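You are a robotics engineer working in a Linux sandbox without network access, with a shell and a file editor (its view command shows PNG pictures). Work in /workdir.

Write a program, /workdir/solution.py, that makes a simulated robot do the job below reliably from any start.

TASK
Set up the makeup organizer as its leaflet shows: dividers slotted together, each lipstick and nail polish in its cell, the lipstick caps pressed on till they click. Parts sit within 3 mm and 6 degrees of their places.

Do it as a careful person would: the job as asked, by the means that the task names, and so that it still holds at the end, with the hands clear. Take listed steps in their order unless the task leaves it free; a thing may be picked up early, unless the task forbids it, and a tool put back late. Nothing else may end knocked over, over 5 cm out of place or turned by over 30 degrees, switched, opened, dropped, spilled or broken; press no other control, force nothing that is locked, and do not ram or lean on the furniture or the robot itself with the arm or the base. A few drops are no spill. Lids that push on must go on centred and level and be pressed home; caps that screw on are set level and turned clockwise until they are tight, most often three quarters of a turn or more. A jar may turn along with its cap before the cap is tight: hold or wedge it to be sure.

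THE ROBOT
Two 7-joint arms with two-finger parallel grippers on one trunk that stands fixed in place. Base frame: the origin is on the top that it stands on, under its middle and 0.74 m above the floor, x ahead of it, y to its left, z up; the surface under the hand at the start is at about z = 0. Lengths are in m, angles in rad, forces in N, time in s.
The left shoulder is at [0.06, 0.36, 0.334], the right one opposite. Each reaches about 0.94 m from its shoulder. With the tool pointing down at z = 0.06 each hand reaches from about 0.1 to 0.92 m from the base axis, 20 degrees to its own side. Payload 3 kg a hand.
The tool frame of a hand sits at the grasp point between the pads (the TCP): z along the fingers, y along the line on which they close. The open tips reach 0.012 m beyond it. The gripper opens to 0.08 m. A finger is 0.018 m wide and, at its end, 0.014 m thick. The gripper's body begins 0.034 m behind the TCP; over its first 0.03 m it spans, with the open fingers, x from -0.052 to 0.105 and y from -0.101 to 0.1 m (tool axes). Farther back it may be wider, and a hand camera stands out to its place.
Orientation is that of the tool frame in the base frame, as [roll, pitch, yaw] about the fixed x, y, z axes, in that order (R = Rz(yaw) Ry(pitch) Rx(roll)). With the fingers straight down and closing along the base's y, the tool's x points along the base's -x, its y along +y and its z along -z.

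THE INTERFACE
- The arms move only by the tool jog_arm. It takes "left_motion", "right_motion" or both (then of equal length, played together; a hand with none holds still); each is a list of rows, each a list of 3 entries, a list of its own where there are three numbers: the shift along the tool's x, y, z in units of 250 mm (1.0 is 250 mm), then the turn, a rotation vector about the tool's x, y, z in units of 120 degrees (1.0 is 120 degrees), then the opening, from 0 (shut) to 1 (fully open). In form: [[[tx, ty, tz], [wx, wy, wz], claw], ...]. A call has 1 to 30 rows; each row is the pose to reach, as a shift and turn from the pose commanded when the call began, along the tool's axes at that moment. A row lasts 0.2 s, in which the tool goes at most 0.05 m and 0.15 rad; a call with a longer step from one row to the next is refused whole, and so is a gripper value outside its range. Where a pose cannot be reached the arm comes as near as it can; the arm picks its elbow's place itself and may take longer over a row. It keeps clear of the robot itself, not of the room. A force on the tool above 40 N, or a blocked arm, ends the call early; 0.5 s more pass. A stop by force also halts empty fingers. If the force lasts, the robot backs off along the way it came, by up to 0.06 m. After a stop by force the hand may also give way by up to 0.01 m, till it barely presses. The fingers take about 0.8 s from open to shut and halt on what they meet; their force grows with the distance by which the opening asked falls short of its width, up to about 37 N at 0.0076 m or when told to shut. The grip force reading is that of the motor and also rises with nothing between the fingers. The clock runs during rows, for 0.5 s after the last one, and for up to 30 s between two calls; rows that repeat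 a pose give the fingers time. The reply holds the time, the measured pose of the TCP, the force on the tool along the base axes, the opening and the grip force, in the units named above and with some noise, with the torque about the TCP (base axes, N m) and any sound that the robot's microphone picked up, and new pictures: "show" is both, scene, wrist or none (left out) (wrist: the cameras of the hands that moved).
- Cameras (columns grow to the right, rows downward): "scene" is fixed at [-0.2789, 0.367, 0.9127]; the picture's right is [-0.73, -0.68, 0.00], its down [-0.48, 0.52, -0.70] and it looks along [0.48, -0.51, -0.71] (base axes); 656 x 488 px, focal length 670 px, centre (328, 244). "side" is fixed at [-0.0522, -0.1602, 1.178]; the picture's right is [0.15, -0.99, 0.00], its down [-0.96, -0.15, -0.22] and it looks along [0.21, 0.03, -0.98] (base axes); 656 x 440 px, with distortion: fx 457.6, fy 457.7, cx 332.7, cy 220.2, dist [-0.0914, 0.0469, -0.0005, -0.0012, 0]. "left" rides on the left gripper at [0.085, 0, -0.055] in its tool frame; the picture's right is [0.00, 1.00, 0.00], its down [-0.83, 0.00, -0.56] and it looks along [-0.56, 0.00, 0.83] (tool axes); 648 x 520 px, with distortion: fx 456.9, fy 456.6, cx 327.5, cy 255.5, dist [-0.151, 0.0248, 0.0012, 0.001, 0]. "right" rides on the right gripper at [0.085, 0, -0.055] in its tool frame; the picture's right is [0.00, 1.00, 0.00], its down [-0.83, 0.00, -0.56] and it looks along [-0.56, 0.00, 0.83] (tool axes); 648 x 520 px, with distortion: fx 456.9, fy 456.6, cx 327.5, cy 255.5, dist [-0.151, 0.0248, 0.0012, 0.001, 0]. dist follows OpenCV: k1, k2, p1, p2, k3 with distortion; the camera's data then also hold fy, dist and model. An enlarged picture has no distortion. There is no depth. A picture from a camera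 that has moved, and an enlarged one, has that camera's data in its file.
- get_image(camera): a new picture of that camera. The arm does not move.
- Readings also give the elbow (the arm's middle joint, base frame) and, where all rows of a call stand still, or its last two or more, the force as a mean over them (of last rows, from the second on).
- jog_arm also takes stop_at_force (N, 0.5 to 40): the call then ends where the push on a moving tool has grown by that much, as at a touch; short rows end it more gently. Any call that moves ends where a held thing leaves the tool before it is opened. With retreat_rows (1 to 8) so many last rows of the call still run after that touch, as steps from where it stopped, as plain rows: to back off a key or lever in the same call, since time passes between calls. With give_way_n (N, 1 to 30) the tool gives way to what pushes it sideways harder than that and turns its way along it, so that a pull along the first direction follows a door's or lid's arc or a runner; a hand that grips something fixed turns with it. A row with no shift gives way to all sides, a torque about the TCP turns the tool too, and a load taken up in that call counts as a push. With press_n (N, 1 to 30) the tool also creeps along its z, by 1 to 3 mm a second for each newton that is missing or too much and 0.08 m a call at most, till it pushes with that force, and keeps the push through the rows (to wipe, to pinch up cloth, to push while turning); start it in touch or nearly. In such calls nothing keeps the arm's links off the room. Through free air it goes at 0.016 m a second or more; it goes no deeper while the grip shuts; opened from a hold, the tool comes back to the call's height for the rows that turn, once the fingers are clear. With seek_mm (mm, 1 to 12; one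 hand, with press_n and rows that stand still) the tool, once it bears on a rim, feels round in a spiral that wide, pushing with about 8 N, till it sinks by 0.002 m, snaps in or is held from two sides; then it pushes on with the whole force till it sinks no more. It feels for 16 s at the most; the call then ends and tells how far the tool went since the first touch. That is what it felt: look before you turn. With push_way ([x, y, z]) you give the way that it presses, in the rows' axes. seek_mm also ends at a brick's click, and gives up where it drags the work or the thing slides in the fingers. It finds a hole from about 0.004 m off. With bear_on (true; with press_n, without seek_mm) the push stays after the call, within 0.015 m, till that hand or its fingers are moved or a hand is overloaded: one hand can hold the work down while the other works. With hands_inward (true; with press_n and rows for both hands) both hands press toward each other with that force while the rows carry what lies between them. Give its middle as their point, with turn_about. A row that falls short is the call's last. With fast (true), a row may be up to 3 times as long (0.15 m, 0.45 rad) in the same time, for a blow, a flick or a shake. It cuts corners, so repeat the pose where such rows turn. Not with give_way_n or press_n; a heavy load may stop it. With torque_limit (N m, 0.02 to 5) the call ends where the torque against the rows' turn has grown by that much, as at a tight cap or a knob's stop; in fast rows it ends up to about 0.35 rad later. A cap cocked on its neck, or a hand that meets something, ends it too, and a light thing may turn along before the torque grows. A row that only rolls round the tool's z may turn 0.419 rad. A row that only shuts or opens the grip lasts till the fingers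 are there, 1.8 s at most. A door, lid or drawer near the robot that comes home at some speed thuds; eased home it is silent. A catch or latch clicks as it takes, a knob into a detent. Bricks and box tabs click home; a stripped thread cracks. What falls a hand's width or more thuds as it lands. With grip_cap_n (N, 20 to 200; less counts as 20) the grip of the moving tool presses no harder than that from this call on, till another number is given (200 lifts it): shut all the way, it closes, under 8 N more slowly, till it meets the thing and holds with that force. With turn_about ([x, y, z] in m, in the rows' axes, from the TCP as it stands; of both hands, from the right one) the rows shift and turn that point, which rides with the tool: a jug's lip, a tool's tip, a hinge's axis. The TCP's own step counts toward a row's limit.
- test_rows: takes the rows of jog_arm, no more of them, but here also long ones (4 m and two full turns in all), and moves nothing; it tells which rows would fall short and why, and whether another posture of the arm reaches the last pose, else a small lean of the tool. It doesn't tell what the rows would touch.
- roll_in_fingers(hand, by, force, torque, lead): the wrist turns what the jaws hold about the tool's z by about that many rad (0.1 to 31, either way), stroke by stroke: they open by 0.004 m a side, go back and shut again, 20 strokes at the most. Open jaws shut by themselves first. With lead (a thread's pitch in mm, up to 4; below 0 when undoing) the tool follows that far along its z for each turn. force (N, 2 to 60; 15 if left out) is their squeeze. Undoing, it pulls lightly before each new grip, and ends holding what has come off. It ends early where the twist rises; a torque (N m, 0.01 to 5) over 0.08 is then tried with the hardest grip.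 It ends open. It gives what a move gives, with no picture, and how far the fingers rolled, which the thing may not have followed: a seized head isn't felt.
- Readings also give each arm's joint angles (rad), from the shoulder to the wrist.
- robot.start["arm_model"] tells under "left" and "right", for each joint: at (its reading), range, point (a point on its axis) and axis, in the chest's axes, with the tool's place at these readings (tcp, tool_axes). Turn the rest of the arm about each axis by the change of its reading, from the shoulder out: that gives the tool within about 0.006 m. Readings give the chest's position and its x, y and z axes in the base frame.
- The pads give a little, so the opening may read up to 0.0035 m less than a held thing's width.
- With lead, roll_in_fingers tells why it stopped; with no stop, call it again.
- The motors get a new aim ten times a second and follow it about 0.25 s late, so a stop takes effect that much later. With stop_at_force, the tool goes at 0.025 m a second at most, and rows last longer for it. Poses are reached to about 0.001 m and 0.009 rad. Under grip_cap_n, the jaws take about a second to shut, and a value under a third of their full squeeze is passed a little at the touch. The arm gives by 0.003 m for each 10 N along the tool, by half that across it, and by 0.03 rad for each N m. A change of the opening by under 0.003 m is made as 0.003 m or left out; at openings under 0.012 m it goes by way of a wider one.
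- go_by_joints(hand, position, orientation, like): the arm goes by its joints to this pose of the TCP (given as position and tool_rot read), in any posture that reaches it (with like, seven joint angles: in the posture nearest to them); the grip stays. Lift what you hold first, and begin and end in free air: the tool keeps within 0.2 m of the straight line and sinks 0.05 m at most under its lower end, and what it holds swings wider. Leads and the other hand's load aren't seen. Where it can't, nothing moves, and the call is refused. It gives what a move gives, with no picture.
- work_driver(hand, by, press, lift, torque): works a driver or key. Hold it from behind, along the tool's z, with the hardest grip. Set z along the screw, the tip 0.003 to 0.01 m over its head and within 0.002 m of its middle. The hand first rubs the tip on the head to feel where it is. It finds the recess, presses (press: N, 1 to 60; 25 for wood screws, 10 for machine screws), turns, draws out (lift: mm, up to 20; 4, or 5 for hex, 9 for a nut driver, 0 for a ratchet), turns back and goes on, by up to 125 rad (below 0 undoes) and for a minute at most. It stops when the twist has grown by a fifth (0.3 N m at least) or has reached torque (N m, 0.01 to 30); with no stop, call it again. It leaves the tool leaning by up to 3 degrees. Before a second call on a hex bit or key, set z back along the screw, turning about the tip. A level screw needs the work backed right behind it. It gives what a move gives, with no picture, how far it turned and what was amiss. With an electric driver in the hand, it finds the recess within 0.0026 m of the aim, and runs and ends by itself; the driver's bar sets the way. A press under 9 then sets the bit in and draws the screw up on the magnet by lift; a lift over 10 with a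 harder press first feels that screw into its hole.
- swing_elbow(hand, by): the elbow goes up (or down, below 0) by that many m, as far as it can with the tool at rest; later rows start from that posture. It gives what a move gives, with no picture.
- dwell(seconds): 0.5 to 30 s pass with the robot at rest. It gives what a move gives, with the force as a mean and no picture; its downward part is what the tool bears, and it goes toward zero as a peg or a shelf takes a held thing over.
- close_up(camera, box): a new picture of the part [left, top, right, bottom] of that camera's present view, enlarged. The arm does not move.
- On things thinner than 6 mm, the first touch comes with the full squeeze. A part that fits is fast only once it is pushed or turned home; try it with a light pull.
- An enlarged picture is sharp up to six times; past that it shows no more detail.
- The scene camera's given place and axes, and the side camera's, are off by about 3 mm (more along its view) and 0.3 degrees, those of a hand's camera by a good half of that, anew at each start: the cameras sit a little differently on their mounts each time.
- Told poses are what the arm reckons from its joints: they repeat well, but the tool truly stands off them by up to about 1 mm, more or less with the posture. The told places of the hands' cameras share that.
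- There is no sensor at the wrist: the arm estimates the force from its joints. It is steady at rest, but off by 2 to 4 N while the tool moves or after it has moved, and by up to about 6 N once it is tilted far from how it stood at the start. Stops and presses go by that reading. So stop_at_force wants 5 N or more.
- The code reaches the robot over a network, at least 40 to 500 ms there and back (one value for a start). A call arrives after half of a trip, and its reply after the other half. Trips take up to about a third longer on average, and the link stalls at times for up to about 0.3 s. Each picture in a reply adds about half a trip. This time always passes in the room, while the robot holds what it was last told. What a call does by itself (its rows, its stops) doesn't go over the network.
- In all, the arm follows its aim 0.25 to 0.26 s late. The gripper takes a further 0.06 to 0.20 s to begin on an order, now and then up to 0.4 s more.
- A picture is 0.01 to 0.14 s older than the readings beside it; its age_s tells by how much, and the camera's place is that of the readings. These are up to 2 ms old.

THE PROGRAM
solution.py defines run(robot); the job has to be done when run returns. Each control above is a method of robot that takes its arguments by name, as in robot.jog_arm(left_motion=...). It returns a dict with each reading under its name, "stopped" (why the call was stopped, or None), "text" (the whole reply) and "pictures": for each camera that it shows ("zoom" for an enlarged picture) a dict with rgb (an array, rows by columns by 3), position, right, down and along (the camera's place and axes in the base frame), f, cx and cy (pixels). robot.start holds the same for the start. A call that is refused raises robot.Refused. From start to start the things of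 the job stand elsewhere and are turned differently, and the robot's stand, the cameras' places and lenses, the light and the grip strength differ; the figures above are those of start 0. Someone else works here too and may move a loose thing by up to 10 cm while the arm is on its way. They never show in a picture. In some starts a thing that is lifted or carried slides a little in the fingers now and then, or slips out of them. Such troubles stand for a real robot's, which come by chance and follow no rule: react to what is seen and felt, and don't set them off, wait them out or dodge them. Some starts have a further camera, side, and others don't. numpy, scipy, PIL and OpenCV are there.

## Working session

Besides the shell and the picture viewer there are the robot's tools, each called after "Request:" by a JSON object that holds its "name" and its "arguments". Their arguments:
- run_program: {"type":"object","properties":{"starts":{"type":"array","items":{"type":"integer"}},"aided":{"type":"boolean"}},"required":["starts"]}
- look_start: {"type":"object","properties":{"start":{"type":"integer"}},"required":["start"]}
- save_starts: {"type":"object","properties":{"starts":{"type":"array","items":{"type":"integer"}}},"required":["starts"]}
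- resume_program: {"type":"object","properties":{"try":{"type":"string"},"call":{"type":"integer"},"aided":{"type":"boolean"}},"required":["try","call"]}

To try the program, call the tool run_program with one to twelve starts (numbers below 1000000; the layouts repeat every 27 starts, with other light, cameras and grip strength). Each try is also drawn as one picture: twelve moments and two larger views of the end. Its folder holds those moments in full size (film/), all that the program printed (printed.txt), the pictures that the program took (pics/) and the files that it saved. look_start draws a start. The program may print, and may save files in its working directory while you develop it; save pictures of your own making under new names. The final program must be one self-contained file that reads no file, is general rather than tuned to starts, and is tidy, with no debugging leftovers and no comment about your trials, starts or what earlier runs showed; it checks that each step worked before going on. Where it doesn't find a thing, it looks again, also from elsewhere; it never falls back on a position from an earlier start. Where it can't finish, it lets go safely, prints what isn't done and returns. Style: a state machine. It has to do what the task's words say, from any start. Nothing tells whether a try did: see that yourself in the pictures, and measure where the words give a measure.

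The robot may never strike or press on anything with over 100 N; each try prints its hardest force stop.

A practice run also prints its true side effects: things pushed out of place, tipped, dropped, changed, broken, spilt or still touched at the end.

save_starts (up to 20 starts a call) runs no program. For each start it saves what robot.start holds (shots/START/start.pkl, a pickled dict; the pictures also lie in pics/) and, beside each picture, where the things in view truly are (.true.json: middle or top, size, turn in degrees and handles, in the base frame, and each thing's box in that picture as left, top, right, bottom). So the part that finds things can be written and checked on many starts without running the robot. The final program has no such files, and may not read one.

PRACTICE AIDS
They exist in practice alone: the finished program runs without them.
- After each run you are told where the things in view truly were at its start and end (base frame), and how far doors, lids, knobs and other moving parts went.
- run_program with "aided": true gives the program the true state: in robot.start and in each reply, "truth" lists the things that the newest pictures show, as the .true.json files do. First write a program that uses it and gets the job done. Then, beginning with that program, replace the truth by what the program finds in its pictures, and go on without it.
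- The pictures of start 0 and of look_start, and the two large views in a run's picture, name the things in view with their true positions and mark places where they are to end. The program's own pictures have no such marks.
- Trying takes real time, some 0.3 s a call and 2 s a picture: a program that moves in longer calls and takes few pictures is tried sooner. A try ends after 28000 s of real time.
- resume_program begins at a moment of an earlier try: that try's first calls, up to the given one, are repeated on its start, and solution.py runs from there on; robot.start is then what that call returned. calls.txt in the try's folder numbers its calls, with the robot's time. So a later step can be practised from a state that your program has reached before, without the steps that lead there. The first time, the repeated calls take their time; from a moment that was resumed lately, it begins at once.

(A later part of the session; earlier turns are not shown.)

```bash
cd /workdir/dev && cat src/g_plan.py
```

```text
# ---------------------------------------------------------------- where the parts belong, and how to get them there

COLUMNS = dict(zip(COLOURS, (-60, -20, 20, 60)))
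CAP_SEAT, CAP_LOOSE = 36 * MM, 10 * MM
TOLERANCE = {LONG: (2.2 * MM, 3 * DEG), SHORT: (2.2 * MM, 4 * DEG), LIPSTICK: (2.2 * MM, 4 * DEG),
             POLISH: (2.2 * MM, 4.5 * DEG), CAP: (9 * MM, 10 * DEG)}


class Place:
    """A place in the tray, whose label is at -y. A cap's place is on the lipstick in that cell."""

    def __init__(self, table, kind, colour, x, y, yaws):
        self.table, self.kind, self.colour = table, kind, colour
        self.local, self.yaws = shift(x * MM, y * MM, SEAT[TRAY]), yaws
        self.parts = [part for part in table.parts if part.kind == kind and part.colour in (None, colour)]
        self.lipstick = next((part for part in table.parts
                              if kind == CAP and (part.kind, part.colour) == (LIPSTICK, colour)), None)
        self.release_height = CAP_LOOSE if kind == CAP else 0
        self.name = "cap of the " + self.lipstick.name if kind == CAP else self.parts[0].name

    def poses(self):
        seat = self.table.tray.pose @ self.local
        if self.kind == CAP:
            seat = make_pose(apply(self.lipstick.pose, (0, 0, CAP_SEAT)), seat[:3, :3])
        return [seat @ turn(Z, yaw) for yaw in self.yaws]

    def miss(self, thing):
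        """How far a thing is from this place: its middle in metres, and its turn in radians."""
        poses = self.poses()
        if thing.is_round:
            angle = math.acos(min(1, thing.pose[:3, Z] @ poses[0][:3, Z]))
        else:
            angle = min(norm(twist_between(pose, thing.pose)[3:]) for pose in poses)
        return norm(thing.middle - apply(poses[0], thing.shape.middle)), angle

    def occupant(self):
        tray = self.table.tray
        if tray.pose is None or (self.kind == CAP and self.lipstick.base is not tray):
            return None
        return next((part for part in self.parts if part.base is tray and part in self.table.parts
                     and (np.array(self.miss(part)) < TOLERANCE[self.kind]).all()), None)

    def is_done(self):
        return self.lipstick.kind == CAPPED if self.kind == CAP else self.occupant() is not None


def leaflet_places(table):
    """The places in the order of the leaflet's steps."""
    return ([Place(table, LONG, None, 0, -4, (0, math.pi))]
            + [Place(table, SHORT, None, x, 0, (math.pi / 2,)) for x in (0, -40, 40)]
            + [Place(table, LIPSTICK, colour, x, -20, CIRCLE) for colour, x in COLUMNS.items()]
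            + [Place(table, CAP, colour, x, -20, CIRCLE) for colour, x in COLUMNS.items()]
            + [Place(table, POLISH, colour, x, 16, CIRCLE[::6]) for colour, x in COLUMNS.items()])


HOVER = 0.085
PITCHES = np.radians([0, 12, -12, 25, -25, 38, -38, 46, 52])
RELEASE_PLAY = 7 * MM
TABLE_MARGIN = 2.5 * MM
EASY_POSTURE = 0.25

# Where the fingers may take each kind: towards the camera and up from the foot, the width there (all mm), the cost.
GRIPS = {LONG: [(20, 28, 4, 0), (-20, 28, 4, 0.6), (58, 28, 4, 0.8)], SHORT: [(-18, 28, 4, 0), (18, 28, 4, 0.5)],
         LIPSTICK: [(0, 53, 17.8, 0), (0, 29, 23.6, 0.3)], POLISH: [(0, 65, 17.4, 0), (0, 53, 17.4, 0.3)],
         CAPPED: [(0, 63, 24, 0), (0, 29, 24, 0.3)],
         CAP: [(0, 27, 23.7, 0), (0, 17, 23.7, 0.2), (0, 7, 23.7, 0.4)]}

Grasp = collections.namedtuple("Grasp", "cost thing pose hold width opening")
Reach = collections.namedtuple("Reach", "cost arm pose joints")
Pick = collections.namedtuple("Pick", "cost grasp reach")


def tightness(gap):
    return 80 * max(0, 0.009 - gap)


def tilt(pose):
    """The angle between a tool and straight down."""
    return math.acos(np.clip(-pose[Z, Z], -1, 1))


def around(balls, point, distance=0.3):
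    return balls[norm(balls[:, :3] - point) < distance + balls[:, 3]]


def grip_frames(thing):
    """The most upright tool poses that take a thing, each with the width and the cost."""
    pose, found = thing.pose, []
    if thing.is_divider:
        lines = [side * pose[:3, Y] for side in (-1, 1) if abs(pose[Z, Y]) < 0.75]
    elif abs(pose[Z, Z]) > 0.995:
        lines = rot(Z, CIRCLE + heading(pose[:3, X]))[..., X]
    else:
        lines = [side * unit(np.cross(pose[:3, Z], (0, 0, 1))) for side in (-1, 1)]
    for closing in lines:
        down = unit(closing * closing[Z] - (0, 0, 1))
        axes = np.column_stack([np.cross(closing, down), closing, down])
        side = np.sign(axes[:, X] @ pose[:3, X])
        found += [(make_pose(apply(pose, (side * x * MM, 0, z * MM)), axes), width * MM, cost)
                  for x, z, width, cost in GRIPS[thing.kind]]
    return found


class Planner:
    """Chooses how to take a thing and where to let go of it. It holds for one state of the table."""

    def __init__(self, room, shunned):
        self.room, self.table, self.shunned = room, room.table, shunned
        self.reaches, self.puts = {}, {}

    def reach(self, arm, pose):
        """How an arm comes straight down to a tool pose, or None."""
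        key = (arm.name, *pose.round(3).ravel())
        if key not in self.reaches:
            self.reaches[key] = self.room.best_posture(arm, [above(pose, HOVER), pose], shun=self.shunned)
        return self.reaches[key] and Reach(self.reaches[key][0], arm, pose, self.reaches[key][1])

    def grasps(self, thing, *ignored):
        """The grasps that the surroundings leave room for, the best first."""
        room, own, found = self.room, thing.balls(), []
        balls = around(room.obstacles(*ignored), thing.middle)
        for (frame, width, cost), pitch in itertools.product(grip_frames(thing), PITCHES):
            pose = frame @ turn(Y, pitch)
            rise = max(0, TABLE_MARGIN - room.hand_height(pose, width + 0.02))
            pose = above(pose, rise)
            if rise > 6.5 * MM or box_gap(hand_boxes(width + 3 * MM), pose, own) < 0.8 * MM:
                continue
            gap, opening = max((room.hand_gap(pose, width + play, balls), width + play) for play in (0.009, 0.018))
            hold = inverse(pose) @ thing.pose
            if thing.is_round:
                hold = hold @ turn(Z, heading(hold[Y, :3]) - math.pi / 2)
            if gap > 2 * MM:
                found.append(Grasp(cost + 0.5 * abs(pitch) + tightness(gap), thing, pose, hold, width, opening))
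        return sorted(found, key=lambda grasp: grasp.cost)

    def picks(self, grasps, bound=lambda: np.inf):
        """The grasps that an arm can reach, for as long as they may cost less than the bound."""
        for grasp in grasps:
            if grasp.cost + EASY_POSTURE > bound():
                return
            for arm in self.room.arms:
                reach = self.reach(arm, grasp.pose)
                if reach and grasp.cost + reach.cost < bound():
                    yield Pick(grasp.cost + reach.cost, grasp, reach)

    def put(self, arm, grasp, goals, least_gap):
        """The easiest way to bring a held thing to one of the goals, or None."""
        room, opening, options, best = self.room, grasp.width + RELEASE_PLAY, [], None
        poses = [goal @ inverse(grasp.hold) for goal in goals]
        if tilt(poses[0]) > 55 * DEG or room.hand_height(poses[0], opening) < TABLE_MARGIN - 1 * MM:
            return None
        balls = around(room.obstacles(grasp.thing), goals[0][:3, 3])
        for pose in poses:
            gap = room.hand_gap(pose, opening, balls)
            if gap > least_gap:
                options.append((tightness(gap) + tilt(pose), pose))
        for cost, pose in sorted(options, key=lambda option: option[0]):
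            if best and cost + EASY_POSTURE > best.cost:
                break
            reach = self.reach(arm, pose)
            if reach and (best is None or cost + reach.cost < best.cost):
                best = reach._replace(cost=cost + reach.cost)
        return best

    def put_in(self, arm, grasp, place):
        key = (arm.name, place, *grasp.hold.round(3).ravel())
        if key not in self.puts:
            goals = [above(pose, place.release_height) for pose in place.poses()]
            self.puts[key] = self.put(arm, grasp, goals, 1.2 * MM)
        return self.puts[key]

    def direct_pick(self, things, place, good_enough=0.0):
        """The best pick from which one of the things can go straight to the place, or None."""
        best = Pick(np.inf, None, None)
        grasps = sorted((grasp for thing in things for grasp in self.grasps(thing)), key=lambda grasp: grasp.cost)
        grasps = [grasp for grasp in grasps if tilt(place.poses()[0] @ inverse(grasp.hold)) < 55 * DEG]
        for pick in self.picks(grasps, lambda: best.cost - EASY_POSTURE if best.cost > good_enough else 0):
            put = self.put_in(pick.reach.arm, pick.grasp, place)
            if put and pick.cost + put.cost < best.cost:
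                best = pick._replace(cost=pick.cost + put.cost)
        return best if best.grasp else None

    def free_spots(self, thing):
        """Open places on the table, the best first."""
        spots = np.array([(x, y) for x in np.arange(0.2, 0.58, 0.025) for y in np.arange(-0.55, 0.4, 0.025)])
        balls = self.room.obstacles(thing)
        balls = balls[balls[:, Z] < 0.2][::5]
        space = np.array([(norm(balls[:, :2] - spot) - balls[:, 3]).min() for spot in spots]) - thing.shape.radius
        score = np.minimum(space, 0.08) - 0.08 * norm(spots - (0.36, -0.05))
        score[space < 0.015] = -np.inf
        found = []
        while len(found) < 5 and np.isfinite(score.max()):
            found.append(spots[score.argmax()])
            score[norm(spots - found[-1]) < 0.12] = -np.inf
        return found

    def set_downs(self, arm, grasp):
        """Ways to put a held thing down on an open place: standing if it can be, else lying in one of many turns."""
        thing = grasp.thing
        lying = [] if thing.is_divider else [turn(axis, side * math.pi / 2) for axis in (Y, X) for side in (-1, 1)]
        for way, spot in itertools.product([np.eye(4)] + lying, self.free_spots(thing)):
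            goals = [shift(*spot) @ thing.set_down(turn(Z, yaw) @ way) for yaw in CIRCLE]
            for group in [goals] if way[Z, Z] > 0.5 else [goals[k:k + 3] for k in range(0, len(goals), 3)]:
                put = abs(way[Z, Y]) < 0.5 or not thing.is_round
                put = put and self.put(arm, grasp, group, 4 * MM)
                if put:
                    yield put

    def put_aside(self, arm, grasp, place):
        """Where to put down a thing that cannot go to its place as it is held, and how much that helps (0 to 2)."""
        thing, best = grasp.thing, (-1, None)
        believed = thing.base, thing.local
        for put in itertools.islice(self.set_downs(arm, grasp), 16):
            if place is None:
                return 2, put
            thing.put_on(None, put.pose @ grasp.hold)
            if self.direct_pick([thing], place, np.inf):
                best = (2, put)
            elif best[0] < 1:
                best = max(best, (int(thing.pose[Z, Z] > 0.95 or self.can_stand_up(thing)), put), key=lambda b: b[0])
            thing.base, thing.local = believed
            if best[0] == 2:
                break
        return best

    def can_stand_up(self, thing):
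        return any(True for _ in self.picks([grasp for grasp in self.grasps(thing) if self.stands_up(grasp)]))

    def stands_up(self, grasp):
        return self.room.hand_height(inverse(grasp.hold), grasp.opening) > TABLE_MARGIN - 1 * MM

    def relay_pick(self, things, place):
        """The best pick from which one of the things can be put down where it is easier to take, or None."""
        best, tried = (-1, None), collections.Counter()
        grasps = [grasp._replace(cost=grasp.cost + (0 if self.stands_up(grasp) else 1.5))
                  for thing in things for grasp in self.grasps(thing)]
        picks = list(itertools.islice(self.picks(sorted(grasps, key=lambda grasp: grasp.cost)), 40))
        for pick in sorted(picks, key=lambda pick: pick.cost):
            sort = (pick.reach.arm, round(pick.grasp.hold[Z, Z], 1), round(pick.grasp.hold[X, Z], 1))
            tried[sort] += 1
            if tried[sort] == 1 and len(tried) <= 5:
                best = max(best, (self.put_aside(pick.reach.arm, pick.grasp, place)[0], pick), key=lambda b: b[0])
                if best[0] == 2:
                    break
        return best[1]

    def clearing_pick(self, things):
        """A pick that takes away a part that stands in the way of one of the things, or None."""
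        pairs = [(norm(part.middle - thing.middle), thing, part) for thing in things for part in self.table.parts
                 if part is not thing and part.base is None and part.pose is not None]
        for must_free in (True, False):
            for distance, thing, part in sorted(pairs, key=lambda pair: pair[0]):
                if distance < 0.13 and (not must_free or any(True for _ in self.picks(self.grasps(thing, part)))):
                    pick = self.relay_pick([part], None)
                    if pick:
                        return pick
        return None
```

```bash
cd /workdir/dev && cat src/h_job.py dbg.py
```

```text
# ---------------------------------------------------------------- the job

OVERVIEW = [(0.4, 0.22), (0.15, -0.04), (0.45, -0.1), (0.3, -0.3), (0.2, -0.56), (0.55, -0.55)]
CALIBRATION_VIEWS = [(0.17, 0, 0), (0.33, 34, 90), (0.2, 60, 180), (0.2, -12, 270), (0.3, 62, 0), (0.17, 34, 180),
                     (0.3, -8, 90)]
FAST, SLOW, CREEP = 15 * MM, 3 * MM, 1 * MM
ENTRY, FINGER_TIP = 34 * MM, 12 * MM
MOST_SETBACKS, MOST_REPEATS = 60, 10


def is_large(change):
    return norm(change[:3]) > 15 * MM or norm(change[3:]) > 12 * DEG


class Job:
    """A state machine: each state is a method that does one step and returns the next state."""

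    def __init__(self, robot):
        self.table = Table()
        self.driver = Driver(robot, self.table)
        self.room = self.driver.room
        self.places = leaflet_places(self.table)
        self.place = self.arm = self.grasp = self.target = None
        self.setbacks = collections.Counter()
        self.misses = 0
        self.inspected = False

    def run(self):
        state = self.survey
        while state:
            try:
                state = state()
            except Setback as setback:
                print("setback:", setback)
                self.setbacks[str(setback)] += 1
                hopeless = self.setbacks.total() > MOST_SETBACKS or self.setbacks[str(setback)] > MOST_REPEATS
                state = self.finish if hopeless else self.recover

    # ---- looking

    def planner(self):
        return Planner(self.room, self.driver.shunned)

    def look(self, arm):
        view = self.driver.picture(arm)
        self.table.update([view])
        return view

    def view_of(self, point, distance, arms, pitches=(34, 22, 46, 10), yaws=CIRCLE[::2]):
        """Bring a camera to look at a point and take a picture, or return None."""
        balls, options = self.room.obstacles(), []
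        for rank, pitch in enumerate(pitches):
            for arm, yaw in itertools.product(arms, yaws):
                pose = viewing_pose(point, distance, yaw, pitch * DEG)
                if min(self.room.hand_gap(pose, FULL_OPENING, balls), self.room.hand_height(pose, 0) - 0.04) > 0.02:
                    found = self.room.best_posture(arm, [pose], shun=self.driver.shunned)
                    if found:
                        options.append((found[0] + 0.3 * rank + 0.1 * abs(found[1] - arm.joints).max(), arm, found[1]))
            if any(option[0] < 0.3 * rank + 0.6 for option in options):
                break
        for _, arm, joints in sorted(options, key=lambda option: option[0])[:3]:
            if self.driver.try_to_bring(arm, joints):
                return self.driver.picture(arm)
        return None

    def survey(self):
        left, right = self.driver.arms
        for arm in self.driver.arms:
            self.driver.jog(arm, above(arm.aim, max(0, 0.35 - arm.pose[Z, 3])))
        views = [self.view_of((x, y, 0), 0.46, [left if y > -0.2 else right]) for x, y in OVERVIEW]
        self.table.update([view for view in views if view])
        return self.choose

    def calibrate(self):
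        tray = self.table.tray
        arm = next(arm for arm in self.driver.arms[::-1] if not arm.calibrated)
        views = [self.view_of(tray.middle, distance, [arm], (pitch, (pitch + 34) / 2),
                              heading(tray.pose[:3, X]) + np.radians([yaw, yaw - 35, yaw + 35]))
                 for distance, pitch, yaw in CALIBRATION_VIEWS]
        views = [view for view in views if view]
        self.table.find_front(views)
        arm.calibrated = calibrate(arm, views, self.table) < 1.8 * MM
        if not arm.calibrated:
            arm.mount_error = np.eye(4)
            self.table.update(views[-1:])
            raise Setback("the views of the tray disagree")
        return self.choose

    def search(self):
        spots = [thing.last_seen[:2, 3] for thing in self.table.lost() if thing.last_seen is not None] + OVERVIEW
        for x, y in spots:
            view = self.view_of((x, y, 0), 0.42, self.driver.arms)
            if view:
                self.table.update([view])
            if not self.table.lost():
                return self.choose
        raise Setback("not found: " + ", ".join(thing.name for thing in self.table.lost()))

    def examine(self):
        """Look at one end of a cap, to learn which is the open one."""
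        cap = self.unexamined_caps()[0]
        view = self.view_of(cap.middle, 0.19, self.driver.arms, (-4, 6, -14),
                            heading(cap.pose[:3, Z]) + np.radians([0, 180, 25, -25, 155, -155]))
        if view:
            self.table.update([view])
            self.confirm(cap, [view])
            self.table.find_mouth(cap, view)
        if not cap.mouth_known:
            if view:
                self.driver.shunned.append((view.arm.name, view.arm.joints))
            raise Setback("the end of a cap could not be seen")
        return self.choose

    def unexamined_caps(self):
        return [part for part in self.table.parts if part.kind == CAP and not part.mouth_known]

    def confirm(self, thing, views, with_base=True):
        """Measure a resting thing, after what it rests on. It counts as lost if it is not where it should be."""
        table = self.table
        if with_base and thing.base is not None:
            self.confirm(thing.base, views)
        if (thing.pose is not None and table.measure(thing, views) < FAIR_FIT
                and table.settle(thing, views, 6 * MM)[0] < FAIR_LIKENESS):
            thing.lose()
        if thing.pose is None:
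            raise Setback("the %s is not where it was" % thing.name)

    # ---- one part

    def choose(self):
        table = self.table
        if table.lost():
            return self.search
        if not all(arm.calibrated for arm in self.driver.arms):
            return self.calibrate
        self.place = place = next((place for place in self.places if not place.is_done()), None)
        if self.arm and self.arm.load:
            self.place = place if place and self.arm.load in place.parts else None
            return self.carry
        for self.place in self.places:
            if self.place.kind == CAP and self.place.occupant():
                return self.press
        self.place, placed = place, [other.occupant() for other in self.places]
        if not self.inspected and (place is None or any(part not in placed for part in table.riders(table.tray))):
            return self.inspect
        if place is None:
            return self.finish
        if place.kind == CAP and self.unexamined_caps():
            return self.examine
        things = [part for part in place.parts if part in table.parts and part not in placed]
        planner = self.planner()
        pick = planner.direct_pick(things, place) or planner.relay_pick(things, place)
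        if pick is None:
            pick, self.place = planner.clearing_pick(things), None
        if pick is None:
            raise Setback("no way to take the " + things[0].name)
        self.arm, self.grasp, self.target = pick.reach.arm, pick.grasp, pick.reach
        return self.approach

    def approach(self):
        """Come down to the part in two stages, and aim anew at each."""
        driver, table, arm, grasp, thing = self.driver, self.table, self.arm, self.grasp, self.grasp.thing
        grip = inverse(thing.pose) @ grasp.pose
        driver.set_opening(arm, grasp.opening)
        driver.bring(arm, self.target.joints)
        pose, low = grasp.pose, thing.balls()[:, Z].max() + 12 * MM - self.room.hand_height(grasp.pose, 0)
        for height in (min(max(low, 35 * MM), HOVER), None):
            view = self.look(arm)
            self.confirm(thing, [view])
            for other in table.known(table.leaflet, thing):
                if height and other.base is None and norm(other.middle - thing.middle) < 0.1:
                    table.measure(other, showing(other, [view]))
            change, pose = twist_between(pose, thing.pose @ grip), thing.pose @ grip
            if (is_large(change) or (thing.kind == CAP and self.place and not thing.mouth_known)
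                    or self.room.hand_gap(pose, grasp.opening, self.room.obstacles()) < 1.2 * MM):
                raise Setback("things near the %s have moved" % thing.name)
            driver.jog(arm, above(pose, arm.aim[Z, 3] - pose[Z, 3]), FAST)
            if height and not driver.feel(arm, above(pose, height), SLOW, 12):
                raise Setback("the hand met something above the " + thing.name)
        self.grasp = grasp._replace(pose=pose)
        return self.take

    def take(self):
        driver, arm, grasp, thing = self.driver, self.arm, self.grasp, self.grasp.thing
        if not driver.feel(arm, grasp.pose, SLOW, 12):
            driver.shunned.append((arm.name, self.target.joints))
            raise Setback("the hand met something on its way to the " + thing.name)
        driver.set_opening(arm, 0)
        if not max(grasp.width - 4.5 * MM, 0.6 * MM) < arm.gap < grasp.width + 2 * MM:
            driver.set_opening(arm, grasp.opening)
            raise Setback("the fingers did not close on the " + thing.name)
        miss = twist_between(arm.pose, grasp.pose)
        thing.base = arm
        thing.local = thing.hold = twist_pose(miss * (1, 0, 1, 0, 1, 0)) @ grasp.hold
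        arm.load, arm.held_gap, self.misses, self.inspected = thing, arm.gap, 0, False
        self.rise(arm)
        return self.carry

    def rise(self, arm):
        start = arm.aim
        self.driver.jog(arm, above(start, 30 * MM), SLOW)
        self.driver.jog(arm, above(start, HOVER), FAST)

    def carry(self):
        arm, place, thing = self.arm, self.place, self.arm.load
        self.table.measure_held(thing, self.driver.picture(arm))
        planner, self.grasp = self.planner(), self.grasp._replace(hold=thing.hold)
        self.target = place and self.misses < 3 and planner.put_in(arm, self.grasp, place)
        state = self.insert if self.target else self.set_down
        self.target = self.target or planner.put_aside(arm, self.grasp, place)[1]
        if self.target is None:
            raise Setback("no way to put down the " + thing.name)
        self.driver.bring(arm, self.target.joints)
        return state

    def aim_at_place(self, views):
        """Measure the tray and the held thing in one more picture. Gives the tool pose at which it is in place."""
        place, thing = self.place, self.arm.load
        views.append(self.look(self.arm))
        self.table.measure_held(thing, views[-1])
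        self.confirm(place.lipstick or self.table.tray, views)
        goal = min(place.poses(), key=lambda pose: norm(twist_between(pose, thing.pose)[3:]))
        if thing.is_round:
            goal = goal @ turn(Z, twist_between(goal, thing.pose)[5])
        seat = goal @ inverse(thing.local)
        if is_large(twist_between(self.target.pose, above(seat, place.release_height))):
            raise Setback("the place of the %s has moved" % thing.name)
        return seat

    def slot_entry(self, seat):
        """Tool poses that dip one end of the long divider into its slot, lay it against the wall, and level it."""
        thing = self.arm.load
        end = np.sign(thing.local[X, X]) * thing.shape.bounds[1, X]
        corner = seat @ thing.local @ shift(x=end)
        return [corner @ shift(x=np.sign(end) * outward * MM, z=height * MM) @ turn(Y, rise * MM / (2 * end))
                @ shift(x=-end) @ inverse(thing.local)
                for outward, height, rise in ((-1.5, 30, 8), (-1.5, 18, 8), (1.5, 18, 8), (1.5, 18, 0))]

    def insert(self):
        driver, arm, place, thing, views = self.driver, self.arm, self.place, self.arm.load, []
        seat = self.aim_at_place(views)
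        driver.jog(arm, above(seat, arm.aim[Z, 3] - seat[Z, 3]), FAST)
        self.misses += 1
        if not driver.feel(arm, above(seat, ENTRY), SLOW, 12):
            raise Setback("the %s met something above the tray" % thing.name)
        seat = self.aim_at_place(views)
        way = self.slot_entry(seat) if thing.kind == LONG else [above(seat, ENTRY - 2 * MM)]
        way.append(above(way[-1], (place.release_height or -2.5 * MM) + seat[Z, 3] - way[-1][Z, 3]))
        all(driver.feel(arm, pose, CREEP, 8) for pose in way)
        if thing.is_divider and 1 * MM < arm.pose[Z, 3] - seat[Z, 3] < 12 * MM:
            driver.feel(arm, above(arm.aim, seat[Z, 3] - 5 * MM - arm.aim[Z, 3]), CREEP, 22)
        self.table.measure_held(thing, driver.picture(arm))
        goal = min(place.poses(), key=lambda pose: norm(twist_between(pose, thing.pose)[3:]))
        left = thing.middle[Z] - apply(goal, thing.shape.middle)[Z]
        print("inserted", thing.name, "left %.1f" % (left * 1e3))
        if left > place.release_height + 2.5 * MM or place.miss(thing)[1] > TOLERANCE[place.kind][1]:
            raise Setback("the %s did not go in" % thing.name)
        self.let_go(self.table.tray, goal if thing.is_divider or place.kind == CAP else thing.pose)
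        return self.check

    def set_down(self):
        arm, thing = self.arm, self.arm.load
        self.table.measure_held(thing, self.look(arm))
        pose = self.target.pose
        drop = (pose @ thing.local)[Z, 3] + thing.shape.lowest((pose @ thing.local)[:3, :3])
        pose = above(pose, -drop)
        self.driver.feel(arm, above(pose, 6 * MM), SLOW, 12)
        self.driver.feel(arm, above(pose, -1.5 * MM), CREEP, 6)
        self.let_go(None, thing.pose)
        return self.check

    def let_go(self, base, pose):
        arm = self.arm
        arm.load.put_on(base, pose)
        arm.load = None
        self.driver.set_opening(arm, self.grasp.width + RELEASE_PLAY)
        self.rise(arm)

    def check(self):
        self.confirm(self.grasp.thing, [self.look(self.arm)])
        return self.choose

    def press(self):
        """Press a cap that sits loosely on its lipstick home with the shut fingers."""
        driver, place, planner = self.driver, self.place, self.planner()
        cap = place.occupant()
        top = shift(*apply(place.poses()[0], (0, 0, cap.shape.bounds[1, Z] + FINGER_TIP)))
        balls = self.room.obstacles(cap)
        poses = [top @ turn(Z, heading(self.table.tray.pose[:3, X]) + yaw) @ TOOL_DOWN for yaw in CIRCLE[::2]]
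        reaches = [planner.reach(arm, pose) for arm in driver.arms for pose in poses
                   if self.room.hand_gap(pose, 0, balls) > 3 * MM]
        if not any(reaches):
            raise Setback("no way to press the " + place.name)
        reach = min(filter(None, reaches), key=lambda reach: reach.cost + (reach.arm is not self.arm))
        arm = self.arm = reach.arm
        self.inspected = False
        driver.set_opening(arm, 0)
        driver.bring(arm, reach.joints)
        self.confirm(cap, [self.look(arm)])
        pose = make_pose(np.r_[cap.middle[:2], reach.pose[Z, 3]], reach.pose[:3, :3])
        if is_large(twist_between(reach.pose, pose)):
            raise Setback("the %s has moved" % place.name)
        driver.jog(arm, above(pose, HOVER), FAST)
        if driver.feel(arm, above(pose, 14 * MM), SLOW, 12):
            driver.feel(arm, above(pose, -14 * MM), CREEP, 32)
        clicked = "snap" in driver.reply["text"]
        print("pressed", (arm.pose[Z, 3] - pose[Z, 3]) * 1e3, clicked)
        self.rise(arm)
        if not clicked:
            raise Setback("the %s did not click" % place.name)
        self.table.parts.remove(cap)
        place.lipstick.become(CAPPED)
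        self.confirm(place.lipstick, [self.look(arm)])
        return self.choose

    def inspect(self):
        """Measure all that is in the tray, from above and from two sides."""
        table = self.table
        views = [self.view_of(table.tray.middle, 0.22, self.driver.arms, (16, 26, 34),
                              heading(table.tray.pose[:3, X]) + side + np.radians([0, -25, 25, -50, 50]))
                 for side in (math.pi / 2, -math.pi / 2)]
        views = [view for view in views if view]
        if not views:
            raise Setback("the tray could not be seen")
        table.update(views[-1:])
        self.confirm(table.tray, views)
        for part in table.riders(table.tray):
            self.confirm(part, views, with_base=False)
        self.inspected = True
        return self.choose

    def recover(self):
        for arm in self.driver.arms:
            if self.room.hand_height(arm.pose, arm.opening) < 0.09:
                self.rise(arm)
        return self.choose

    def finish(self):
        for arm in self.driver.arms:
            self.driver.park(arm)
        for place in self.places:
            if not place.is_done():
                print("not done:", place.name)


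def run(robot):
    Job(robot).run()


# ---- dev only
import pickle, time as _time, os, sys as _sys, builtins as _b, traceback as _tb
np.set_printoptions(precision=3, suppress=True, linewidth=200)
_LOG=open('log.txt','w',buffering=1); _T0=_time.time()
def log(*a): _b.print(*a,file=_LOG)
def print(*a): log('>>',*a); (_b.print(*a) if str(a[0]).startswith(('setback','not done','END')) else None)
def short(r): return ' | '.join(l for l in r['text'].split('\n') if not l.startswith(('left_','right_','chest','time','left joints','right joints','truth','stops so far')))[:260]
def _mm(v): return '['+' '.join('%.1f'%(x*1e3) for x in v)+']'
def _tw(t): return _mm(t[:3])+'('+' '.join('%.2f'%(x/DEG) for x in t[3:])+')'
class Spy:
    def __init__(s, robot):
        s.r=robot; s.start=robot.start; s.Refused=robot.Refused; s.n=0; s.last=robot.start; s.truth=robot.start.get('truth'); s.tag=''; s.pic=None
    def __getattr__(s, name):
        def f(**kw):
            s.flush()
            try: r=getattr(s.r,name)(**kw)
            except s.Refused as e:
                log('  REFUSED',name,e); raise
            s.n+=1
            if r.get('truth'): s.truth=r['truth']
            if 'time' in r and name not in('get_image','close_up'):
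                s.last=r
                h=kw.get('hand') or ('left' if 'left_motion' in kw else 'right')
                extra=short(r)
                if extra or r['stopped'] or (name=='jog_arm' and s.tag not in('survey','calibrate')):
                    log('    #%d %.1f %s %s p%s F%s gap %.1f/%.0f %s'%(s.n,r['time'],name[:3],h[0],_mm(r[h+'_position']),r[h+'_ft_force'],r[h+'_finger_gap']*1e3,r[h+'_grasp_force'],extra))
            for c,p in r.get('pictures',{}).items():
                d={k:v for k,v in p.items() if k!='rgb'}
                d['png']=cv2.imencode('.png',p['rgb'][:,:,::-1])[1]
                d['camera']=kw.get('camera');d['truth']=r.get('truth');d['tag']=s.tag
                d['state']={k:v for k,v in s.last.items() if k.startswith(('left_','right_'))}
                d['n']=s.n; d['before']=s.model(); s.pic=d; log('    #%d picture'%s.n)
            return r
        return f
    def model(s):
        J=s.job; A=J.all; idx=lambda b: None if b is None else b.name if isinstance(b,Arm) else A.index(b); cp=lambda m: None if m is None else m.copy()
        return dict(things=[(idx(t.base),cp(t.local),dict(mouth=t.mouth_known,kind=t.kind,hold=cp(t.hold),last_seen=cp(t.last_seen),gone=t not in J.table.things)) for t in A],
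            arms={a.name:(a.mount_error.copy(),a.mat_tint,a.held_gap,a.opening) for a in J.driver.arms},
            job=dict(place=J.place and J.places.index(J.place),arm=J.arm and J.arm.name,grasp=J.grasp and tuple(J.grasp._replace(thing=idx(J.grasp.thing))),
                     target=J.target and (J.target.cost,J.target.arm.name,J.target.pose,J.target.joints),aims={a.name:a.aim for a in J.driver.arms},cal={a.name:a.calibrated for a in J.driver.arms}))
    def flush(s):
        if s.pic: s.pic['after']=s.model(); pickle.dump(s.pic,open('p%04d.pkl'%s.pic['n'],'wb')); s.pic=None
def _vs_truth(th):
    c=[t for t in (SPY.truth or []) if t['name']==(th.name.replace('capped ','') if th.kind!=TRAY else 'makeup organizer')]
    if not c or th.pose is None: return ''
    mid=th.middle if th.kind!=CAPPED else apply(th.pose,(0,0,0.0325)); t=min(c,key=lambda t:norm(mid-t['centre']))
    return ' vs truth %s tilt %.0f/%s'%(_mm(mid-t['centre']),math.acos(min(1,th.pose[2,2]))/DEG,t.get('tilt'))
_lose=Thing.lose
def _lose2(s): log('      LOST',s.name); _lose(s)
Thing.lose=_lose2
_find=Table.find
def _find2(s,t,v):
    r=_find(s,t,v)
    if r and SPY.tag!='survey': log('      FOUND',t.name,_mm(t.middle),'up',t.pose[2,:3],_vs_truth(t))
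    return r
Table.find=_find2
class Stop(BaseException): pass
def _wrap(name):
    f=getattr(Job,name)
    def g(s):
        SPY.tag=name
        log('%s #%d [%.0fs] %s'%(name.upper(),SPY.n,SPY.last['time'],'%s %s tilt %.0f'%(s.grasp.thing.name,s.arm.name,tilt(s.target.pose)/DEG) if name in('approach','insert','set_down') else ''))
        SPY.flush(); pickle.dump(dict(state=name,model=SPY.model(),start={k:v for k,v in SPY.start.items() if k in('arm_model','chest position')}),open('s%04d.pkl'%SPY.n,'wb'))
        HOOK(s,name)
        return f(s)
    g.__name__=name; setattr(Job,name,g)
for _n in STATES if 'STATES' in globals() else 'survey calibrate search choose approach take carry insert set_down check press recover finish inspect examine hand_over'.split():
    if hasattr(Job,_n): _wrap(_n)
def HOOK(job,name):
    if job.setbacks.total()>=LIMIT: raise Stop
LIMIT=8; RESUME=None
def _load(T,A,arms,m):
    for n,a in arms.items(): a.mount_error,a.mat_tint,a.held_gap,a.opening=m['arms'][n]
    for t,(b,l,c) in zip(A,m['things']):
        t.base=None if b is None else arms[b] if isinstance(b,str) else A[b]; t.local=l
        if isinstance(b,str): arms[b].load=t
        if isinstance(c,dict):
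            t.become(c['kind']); t.mouth_known=c.get('mouth',False); t.hold=c['hold']; t.last_seen=c['last_seen']
            if c['gone']: T.parts.remove(t)
def _resume(J,R):
    m=R['model']; arms={a.name:a for a in J.driver.arms}; _load(J.table,J.all,arms,m); j=m['job']
    J.place=None if j['place'] is None else J.places[j['place']]; J.arm=arms.get(j['arm'])
    if j['grasp']: J.grasp=Grasp(*j['grasp']); J.grasp=J.grasp._replace(thing=J.all[J.grasp.thing])
    if j['target']: t=j['target']; J.target=Reach(t[0],arms[t[1]],t[2],t[3])
    for n,a in arms.items(): a.aim=j['aims'][n]; a.calibrated=j['cal'][n]
    J.survey=getattr(J,R['state'])
_mh=Table.measure_held
def _mh2(s,th,v):
    global QUIET
    h=th.hold; QUIET=True; r=_mh(s,th,v); QUIET=False; t=twist_between(np.eye(4),th.local@inverse(h))
    log('      held %s s=%.2f %s%s%s'%(th.name,r,_tw(t),_vs_truth(th),' SLIP'*(th.hold is not h))); return r
Table.measure_held=_mh2
_me=Table.measure
def _me2(s,th,vs):
    p=th.pose; m=th.middle; r=_me(s,th,vs)
    if vs and SPY.tag not in('survey','calibrate') and _sys._getframe(1).f_code.co_name!='settle':
        log('      fit %s s=%.2f d%s(%.1f)%s'%(th.name,r,_mm(th.middle-m),Rotation.from_matrix(th.pose[:3,:3]@p[:3,:3].T).as_rotvec()[2]/DEG,_vs_truth(th)))
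    return r
Table.measure=_me2
_cal=calibrate
def calibrate(arm,views,table):
    r=_cal(arm,views,table); log('      cal',arm.name,len(views),'%.2f'%(r*1e3),_tw(twist_between(np.eye(4),arm.mount_error))); return r
_gbj=Driver.go_by_joints
def _gbj2(s,arm,j):
    r=_gbj(s,arm,j)
    if not r: log('      go_by_joints missed',arm.name,j,arm.joints-j,s.reply['stopped'])
    return r
Driver.go_by_joints=_gbj2
def run(robot):
    global SPY
    SPY=Spy(robot)
    if RESUME: SPY.start={**SPY.start,**RESUME['start']}; SPY.n=RESUME['n']
    job=SPY.job=Job(SPY); job.all=job.table.things
    if RESUME: _resume(job,RESUME)
    try: job.run()
    except Stop: print('END stopped by dev hook')
    except Exception: log(_tb.format_exc()); print('END crash',_tb.format_exc()[-300:])
    SPY.flush(); print('END t=%.0f real=%.0f setbacks=%d'%(SPY.last['time'],_time.time()-_T0,job.setbacks.total()))
    log('FINAL',[(pl.name,[round(x,1) for x in np.array(pl.miss(pl.occupant()))/(MM,DEG)]) for pl in job.places if pl.occupant()])
```

```bash
cd /workdir/dev && cat t28.py; echo ------; cat t20.py; echo ------; cat zm.py; echo -----; cat exp6.py; echo ----; cat ed.py; cat sm; cat resume.py; cat show.py; ls /workdir/runs | tail -30
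```

```text
from t20 import *
run='017_start9'
def cap(r,L,c,cr): return [barrel(r,(0,L-c),GOLD),barrel(r-cr,(L-c,L),GOLD)]
def lip(r,h,rs,hs,c,rb,top): return [barrel(r,(0,h),RED),barrel(rs,(h,hs-c),GOLD),barrel(rs-c,(hs-c,hs),GOLD),barrel(rb,(hs,hs+3),RED,False),barrel(top,(hs+3,65),RED,False)]
def pol(w,h,c,r,H,c2): return [block((-w,w),(-w+c,w-c),(c,h-c),RED),block((-w+c,w-c),(-w,w),(c,h-c),RED),block((-w+c,w-c),(-w+c,w-c),(0,h),RED),barrel(r,(h,H-c2),BLACK),barrel(r-c2,(H-c2,H),BLACK)]
def sho(L,t,n,d,c): return [block((-L,L),(-t,t),(d,28),WOOD)]+[block(x,(-t,t),(c,d),WOOD) for x in spans(L,(-4,),n)]+[block(x,(-t,t),(0,c),WOOD) for x in spans(L-c,(-4,),n+2*c)]
def lon(L,t,n,d,c): return [block((-L+c,L-c),(-t,t),(0,c),WOOD),block((-L,L),(-t,t),(c,d),WOOD)]+[block(x,(-t,t),(d,28-c),WOOD) for x in spans(L,(-40,0,40),n)]+[block(x,(-t,t),(28-c,28),WOOD) for x in spans(L-c,(-40,0,40),n+2*c)]
JOBS=dict(cap=(cap,[12,34,0.9,0.9],[203,208,211]),lip=(lip,[12,36,9,56,1,6.5,5],[186,190,194]),pol=(pol,[15.4,36.5,0.7,8.6,72,0.6],[169,173,181]),sho=(sho,[37.4,2,5.6,14.3,1.2],[148,155,159]),lon=(lon,[81.4,2,5.6,13.7,1.2],[128,136,140]))
def score(th,vs,fit=True):
    tot=0
    for v,T,pose in vs:
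        oth=[o for o in T.known() if o.kind!=th.kind or norm(o.middle-apply(pose[0],th.shape.middle))>0.01]
        th.pose=pose[0]
        if fit: fit_edges(th,[v],oth,(3*MM,3*MM,0.3*MM,0.2*DEG,0.2*DEG,2*DEG),reach=0.5*MM); pose[0]=th.pose
        o=Outline(th,v,oth,3); tot+=np.mean((o.strength*np.exp(-0.5*(o.offsets/0.8)**2)).max(1))
    return tot/len(vs)
ims=[]
for name in sys.argv[1:]:
    f,x,ns=JOBS[name]; x=np.array(x,float); vs=[]
    for n in ns:
        p=getpic(run,n); T,v,arms=restore(p); c=v.at_height(v.size[None]/2,0.02)[0]; t=min(T.known(T.leaflet,T.rack),key=lambda t:t.distance(c))
        th=Thing(t.kind,t.colour); th.shape=Shape(f(*x)); th.pose=t.pose
        if name=='cap':
            if n==203: pp=getpic(run,208); T2,v2,_=restore(pp); t2=min(T2.known(),key=lambda o:norm(o.middle-t.middle)); T2.measure(t2,[v2]); T2.find_mouth(t2,v2); P=t2.pose
            th.pose=P
        for r in (3*MM,1*MM): fit_edges(th,[v],T.known(t),(3*MM,3*MM,0.3*MM,0.2*DEG,0.2*DEG,2*DEG),reach=r)
        vs.append((v,T,[th.pose]))
    def ev(x): th.shape=Shape(f(*x)); return score(th,vs)
    best=ev(x)
    for step in (0.4,0.2,0.1,0.05):
        for i in range(len(x)):
            for s in (1,-1):
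                while True:
                    y=x.copy(); y[i]+=s*step
                    e=ev(y) if y[i]>0.2 else 0
                    if e>best+1e-3: best,x=e,y
                    else: break
    ev(x); print(name,x,'%.2f'%best,[round(p[0][2,3]*1e3,2) for _,_,p in vs])
    for v,T,pose in vs:
        th.pose=pose[0]; v.rgb=(255*(v.rgb/255.)**0.7); ims.append(overlay(v,[th],[th],box=(0,0,648,520),k=1))
mont(ims,'/workdir/tmp/m.png',3,0.8,['']*len(ims))
------
from show import *
from show import _load
S=np.array([1e3,1e3,1e3,57.3,57.3,57.3])
def allpics(run):
    return [int(f[-8:-4]) for f in sorted(glob.glob('/workdir/runs/%s*/p*.pkl'%run))]
def recal(run):
    arms=mkarms(); vs=[]
    for n in allpics(run):
        p=getpic(run,n)
        if p['tag'] not in('survey','calibrate'): break
        v=mkview(p,arms); last=p
        if p['tag']=='calibrate': vs.append(v)
    T=restore(last)[0]
    for n,a in arms.items():
        e=calibrate(a,[v for v in vs if v.arm is a],T); print(n,'%.2fmm'%(e*1e3),twist_between(np.eye(4),a.mount_error)*S,T.tray.middle*1e3,heading(T.tray.pose[:3,0])/DEG)
    return {n:a.mount_error for n,a in arms.items()}
IMS=[]
if __name__=='__main__':
  run=sys.argv[1]; M=recal(run); hold=None
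  for n in allpics(run):
    p=getpic(run,n)
    if p['tag']=='approach': hold=None
    if p['tag'] not in('carry','insert') or n>int(sys.argv[2]): continue
    for k in M: p['before']['arms'][k]=(M[k],)+p['before']['arms'][k][1:]
    T,v,arms=restore(p,'before'); a=v.arm; th=a.load
    th.hold=th.local if hold is None else hold; h0=th.hold
    t0=time.time(); s=T.measure_held(th,v); hold=th.hold
    if str(n) in sys.argv[3:]: IMS.append(overlay(v,T.known(T.leaflet),[th],k=500,margin=25))
    c=[t for t in p['truth'] if t['name']==th.name]
    t=min(c,key=lambda t:norm(np.array(t['centre'])-th.middle)) if c else None
    print(n,p['tag'][0],a.name[0],th.name[-9:],'s=%.2f %.1fs'%(s,time.time()-t0),(apply(th.local,th.shape.middle)*1e3).round(1),t and ((apply(th.local,th.shape.middle)-apply(inverse(a.pose),t['centre']))*1e3).round(1),'tilt %.1f'%(math.acos(th.pose[2,2])/DEG),t and t['tilt'],'SLIP'*(hold is not h0))
  if IMS: cv2.imwrite('/workdir/tmp/m.png',np.hstack([cv2.copyMakeBorder(i,0,510-len(i),0,6,0) for i in IMS]))
------
import sys,glob,cv2,numpy as np,os
from mont import mont
fs=[f for g in sys.argv[2:] for f in sorted(glob.glob('/workdir/runs/%s*/%s.png'%(sys.argv[1],g)))]
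ims=[cv2.imread(f) for f in fs]; ims=[cv2.resize(np.clip(255*(i/max(np.percentile(i,99),60))**0.75,0,255).astype(np.uint8),(520,416)) for i in ims]
mont(ims,'/workdir/tmp/m.png',3,1,[os.path.basename(f) for f in fs])
-----

def probe(J):
    d=J.driver; T=J.table; tr=T.tray; SPY.tag='probe'
    h=heading(tr.pose[:3,X])
    def box(th,c,r): return apply(th.pose,np.array(c)*MM)+r*MM*np.array([(1,0,0),(-1,0,0),(0,1,0),(0,-1,0),(0,0,1),(0,0,-1)])
    for dist,pitch,yaw in((0.17,34,90),(0.17,0,270),(0.17,0,90),(0.2,0,0)):
        v=J.view_of(tr.middle,dist,d.arms,(pitch,pitch+10),h+np.radians([yaw,yaw+15,yaw-15]))
        if v:
            for c in((-60,-25,25),(60,25,25),(-60,25,25),(60,-25,25),(0,-25,25)): d.close_up(v,box(tr,c,26))
    seen=set()
    for th in T.parts:
        if th.kind in seen: continue
        seen.add(th.kind)
        a=heading(th.pose[:3,Z if th.kind==CAP else X])
        for pitch,yaws in ((34,(0,180,90,270)),(-20,(0,180,20,200)),(-20,(90,270,70,250))):
            v=J.view_of(th.middle,0.19 if pitch<0 else 0.16,d.arms,(pitch,pitch+10,pitch+20),a+np.radians(yaws))
            if v: d.close_up(v,apply(th.pose,th.shape.skin))
    raise Stop
Job.probe=probe
----
def sub(f,a,b):
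    f='/workdir/dev/src/'+[x for x in __import__('os').listdir('/workdir/dev/src') if x.startswith(f)][0] if len(f)==1 else f
    s=open(f).read(); assert s.count(a)==1,(f,s.count(a),a); open(f,'w').write(s.replace(a,b,1))
def cut(f,a,b,new):
    f='/workdir/dev/src/'+[x for x in __import__('os').listdir('/workdir/dev/src') if x.startswith(f)][0] if len(f)==1 else f
    s=open(f).read(); assert s.count(a)==1,(f,s.count(a),a); i=s.index(a); j=s.index(b,i+1) if b else len(s); open(f,'w').write(s[:i]+new+s[j:])
#!/bin/bash
# sm RUN : one-line story of each run that matches
for d in /workdir/runs/$1*; do echo "== $(basename $d): $(grep "^APPROACH\|^SET_DOWN\|^SEARCH\|^HAND\|>>\|LOST\|FOUND\|SLIP\|missed\|REFUSED" $d/log.txt | sed 's/^APPROACH #\([0-9]*\) [^ ]* /\n#\1 /; s/>> inserted .* left /in /; s/>> setback: the /!!/; s/>> //; s/^ *//; s/ tilt / /; s/ vs truth//; s/lipstick/lip/g; s/nail polish/pol/g; s/lip cap/cap/g; s/ did not go in//; s/held //; s/SET_DOWN #\([0-9]*\) [^ ]*/SD\1/; s/ divider//g; s/pressed \(-*[0-9]*\.[0-9]\)[0-9]*/pr \1/; s/ right / R/; s/ left / L/' | tr '\n' '|' | sed 's/||/; /g' | cut -c1-${2:-2500})"; done
# resume.py RUN N [state] [extra.py]: build a dev solution that goes on from call N of that run
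import sys,glob,pickle,base64,os
run,n=sys.argv[1],int(sys.argv[2]); R=pickle.load(open(glob.glob('/workdir/runs/%s*/s%04d.pkl'%(run,n))[0],'rb')); R['n']=n
if len(sys.argv)>3 and sys.argv[3]!='-': R['state']=sys.argv[3]
open('/workdir/tmp/res.py','w').write('\nimport base64\nRESUME=pickle.loads(base64.b64decode(%r))\n'%base64.b64encode(pickle.dumps(R)))
os.system('./build.sh src/*.py dbg.py ../tmp/res.py '+' '.join(sys.argv[4:])); print(R['state'])
from lib import *
import sys
_d=open('/workdir/dev/dbg.py').read(); exec(_d[_d.index('def _load'):_d.index('def _resume')])
def restore(p,which='after'):
    arms=mkarms(); m=p[which]; T=Table()
    _load(T,T.things,arms,m)
    return T,mkview(p,arms),arms
def getpic(run,n):
    p=pickle.load(open(glob.glob('/workdir/runs/%s*/p%04d.pkl'%(run,int(n)))[0],'rb')); p['rgb']=cv2.imdecode(p['png'],1)[:,:,::-1].copy(); return p
if __name__=='__main__':
    ims=[];labs=[]; run=sys.argv[1]
    for a in sys.argv[2:]:
        if '_' in a: run=a; continue
        a=a.split(':'); n=a[0].rstrip('br'); p=getpic(run,n); T,v,arms=restore(p,'before' if 'b' in a[0] else 'after')
        box=tuple(map(int,a[1].split(','))) if len(a)>1 else (0,0,648,520)
        ims.append(overlay(v,[] if 'r' in a[0] else [t for t in T.known() if t.kind!=LEAFLET],box=box,k=700/(box[2]-box[0]))); labs.append(a[0]+' '+p['tag'])
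    mont(ims,'/workdir/tmp/m.png',min(len(ims),2 if len(ims)<5 else 3),1 if len(ims)<5 else 0.75,labs)
006_start8
007_start1
008_start12
008_start2
008_start20
008_start24
008_start25
008_start6
009_start2
010_start2
011_start2
012_start2
013_start2
013_start4
014_start4
014_start5
014_start6
014_start7
014_start8
014_start9
015_start10
015_start11
015_start4
015_start5
015_start6
015_start7
015_start8
015_start9
016_start9
017_start9
```

```bash
cd /workdir/dev && time python3 t28.py sho lon
```

```text
sho [37.3   2.    5.05 14.5   0.7 ] 0.79 [np.float64(8.63), np.float64(7.52), np.float64(7.81)]
lon [81.35  1.9   5.4  13.4   0.5 ] 0.73 [np.float64(7.46), np.float64(9.27), np.float64(8.53)]
real	0m13.721s
user	0m13.737s
sys	0m0.092s
```

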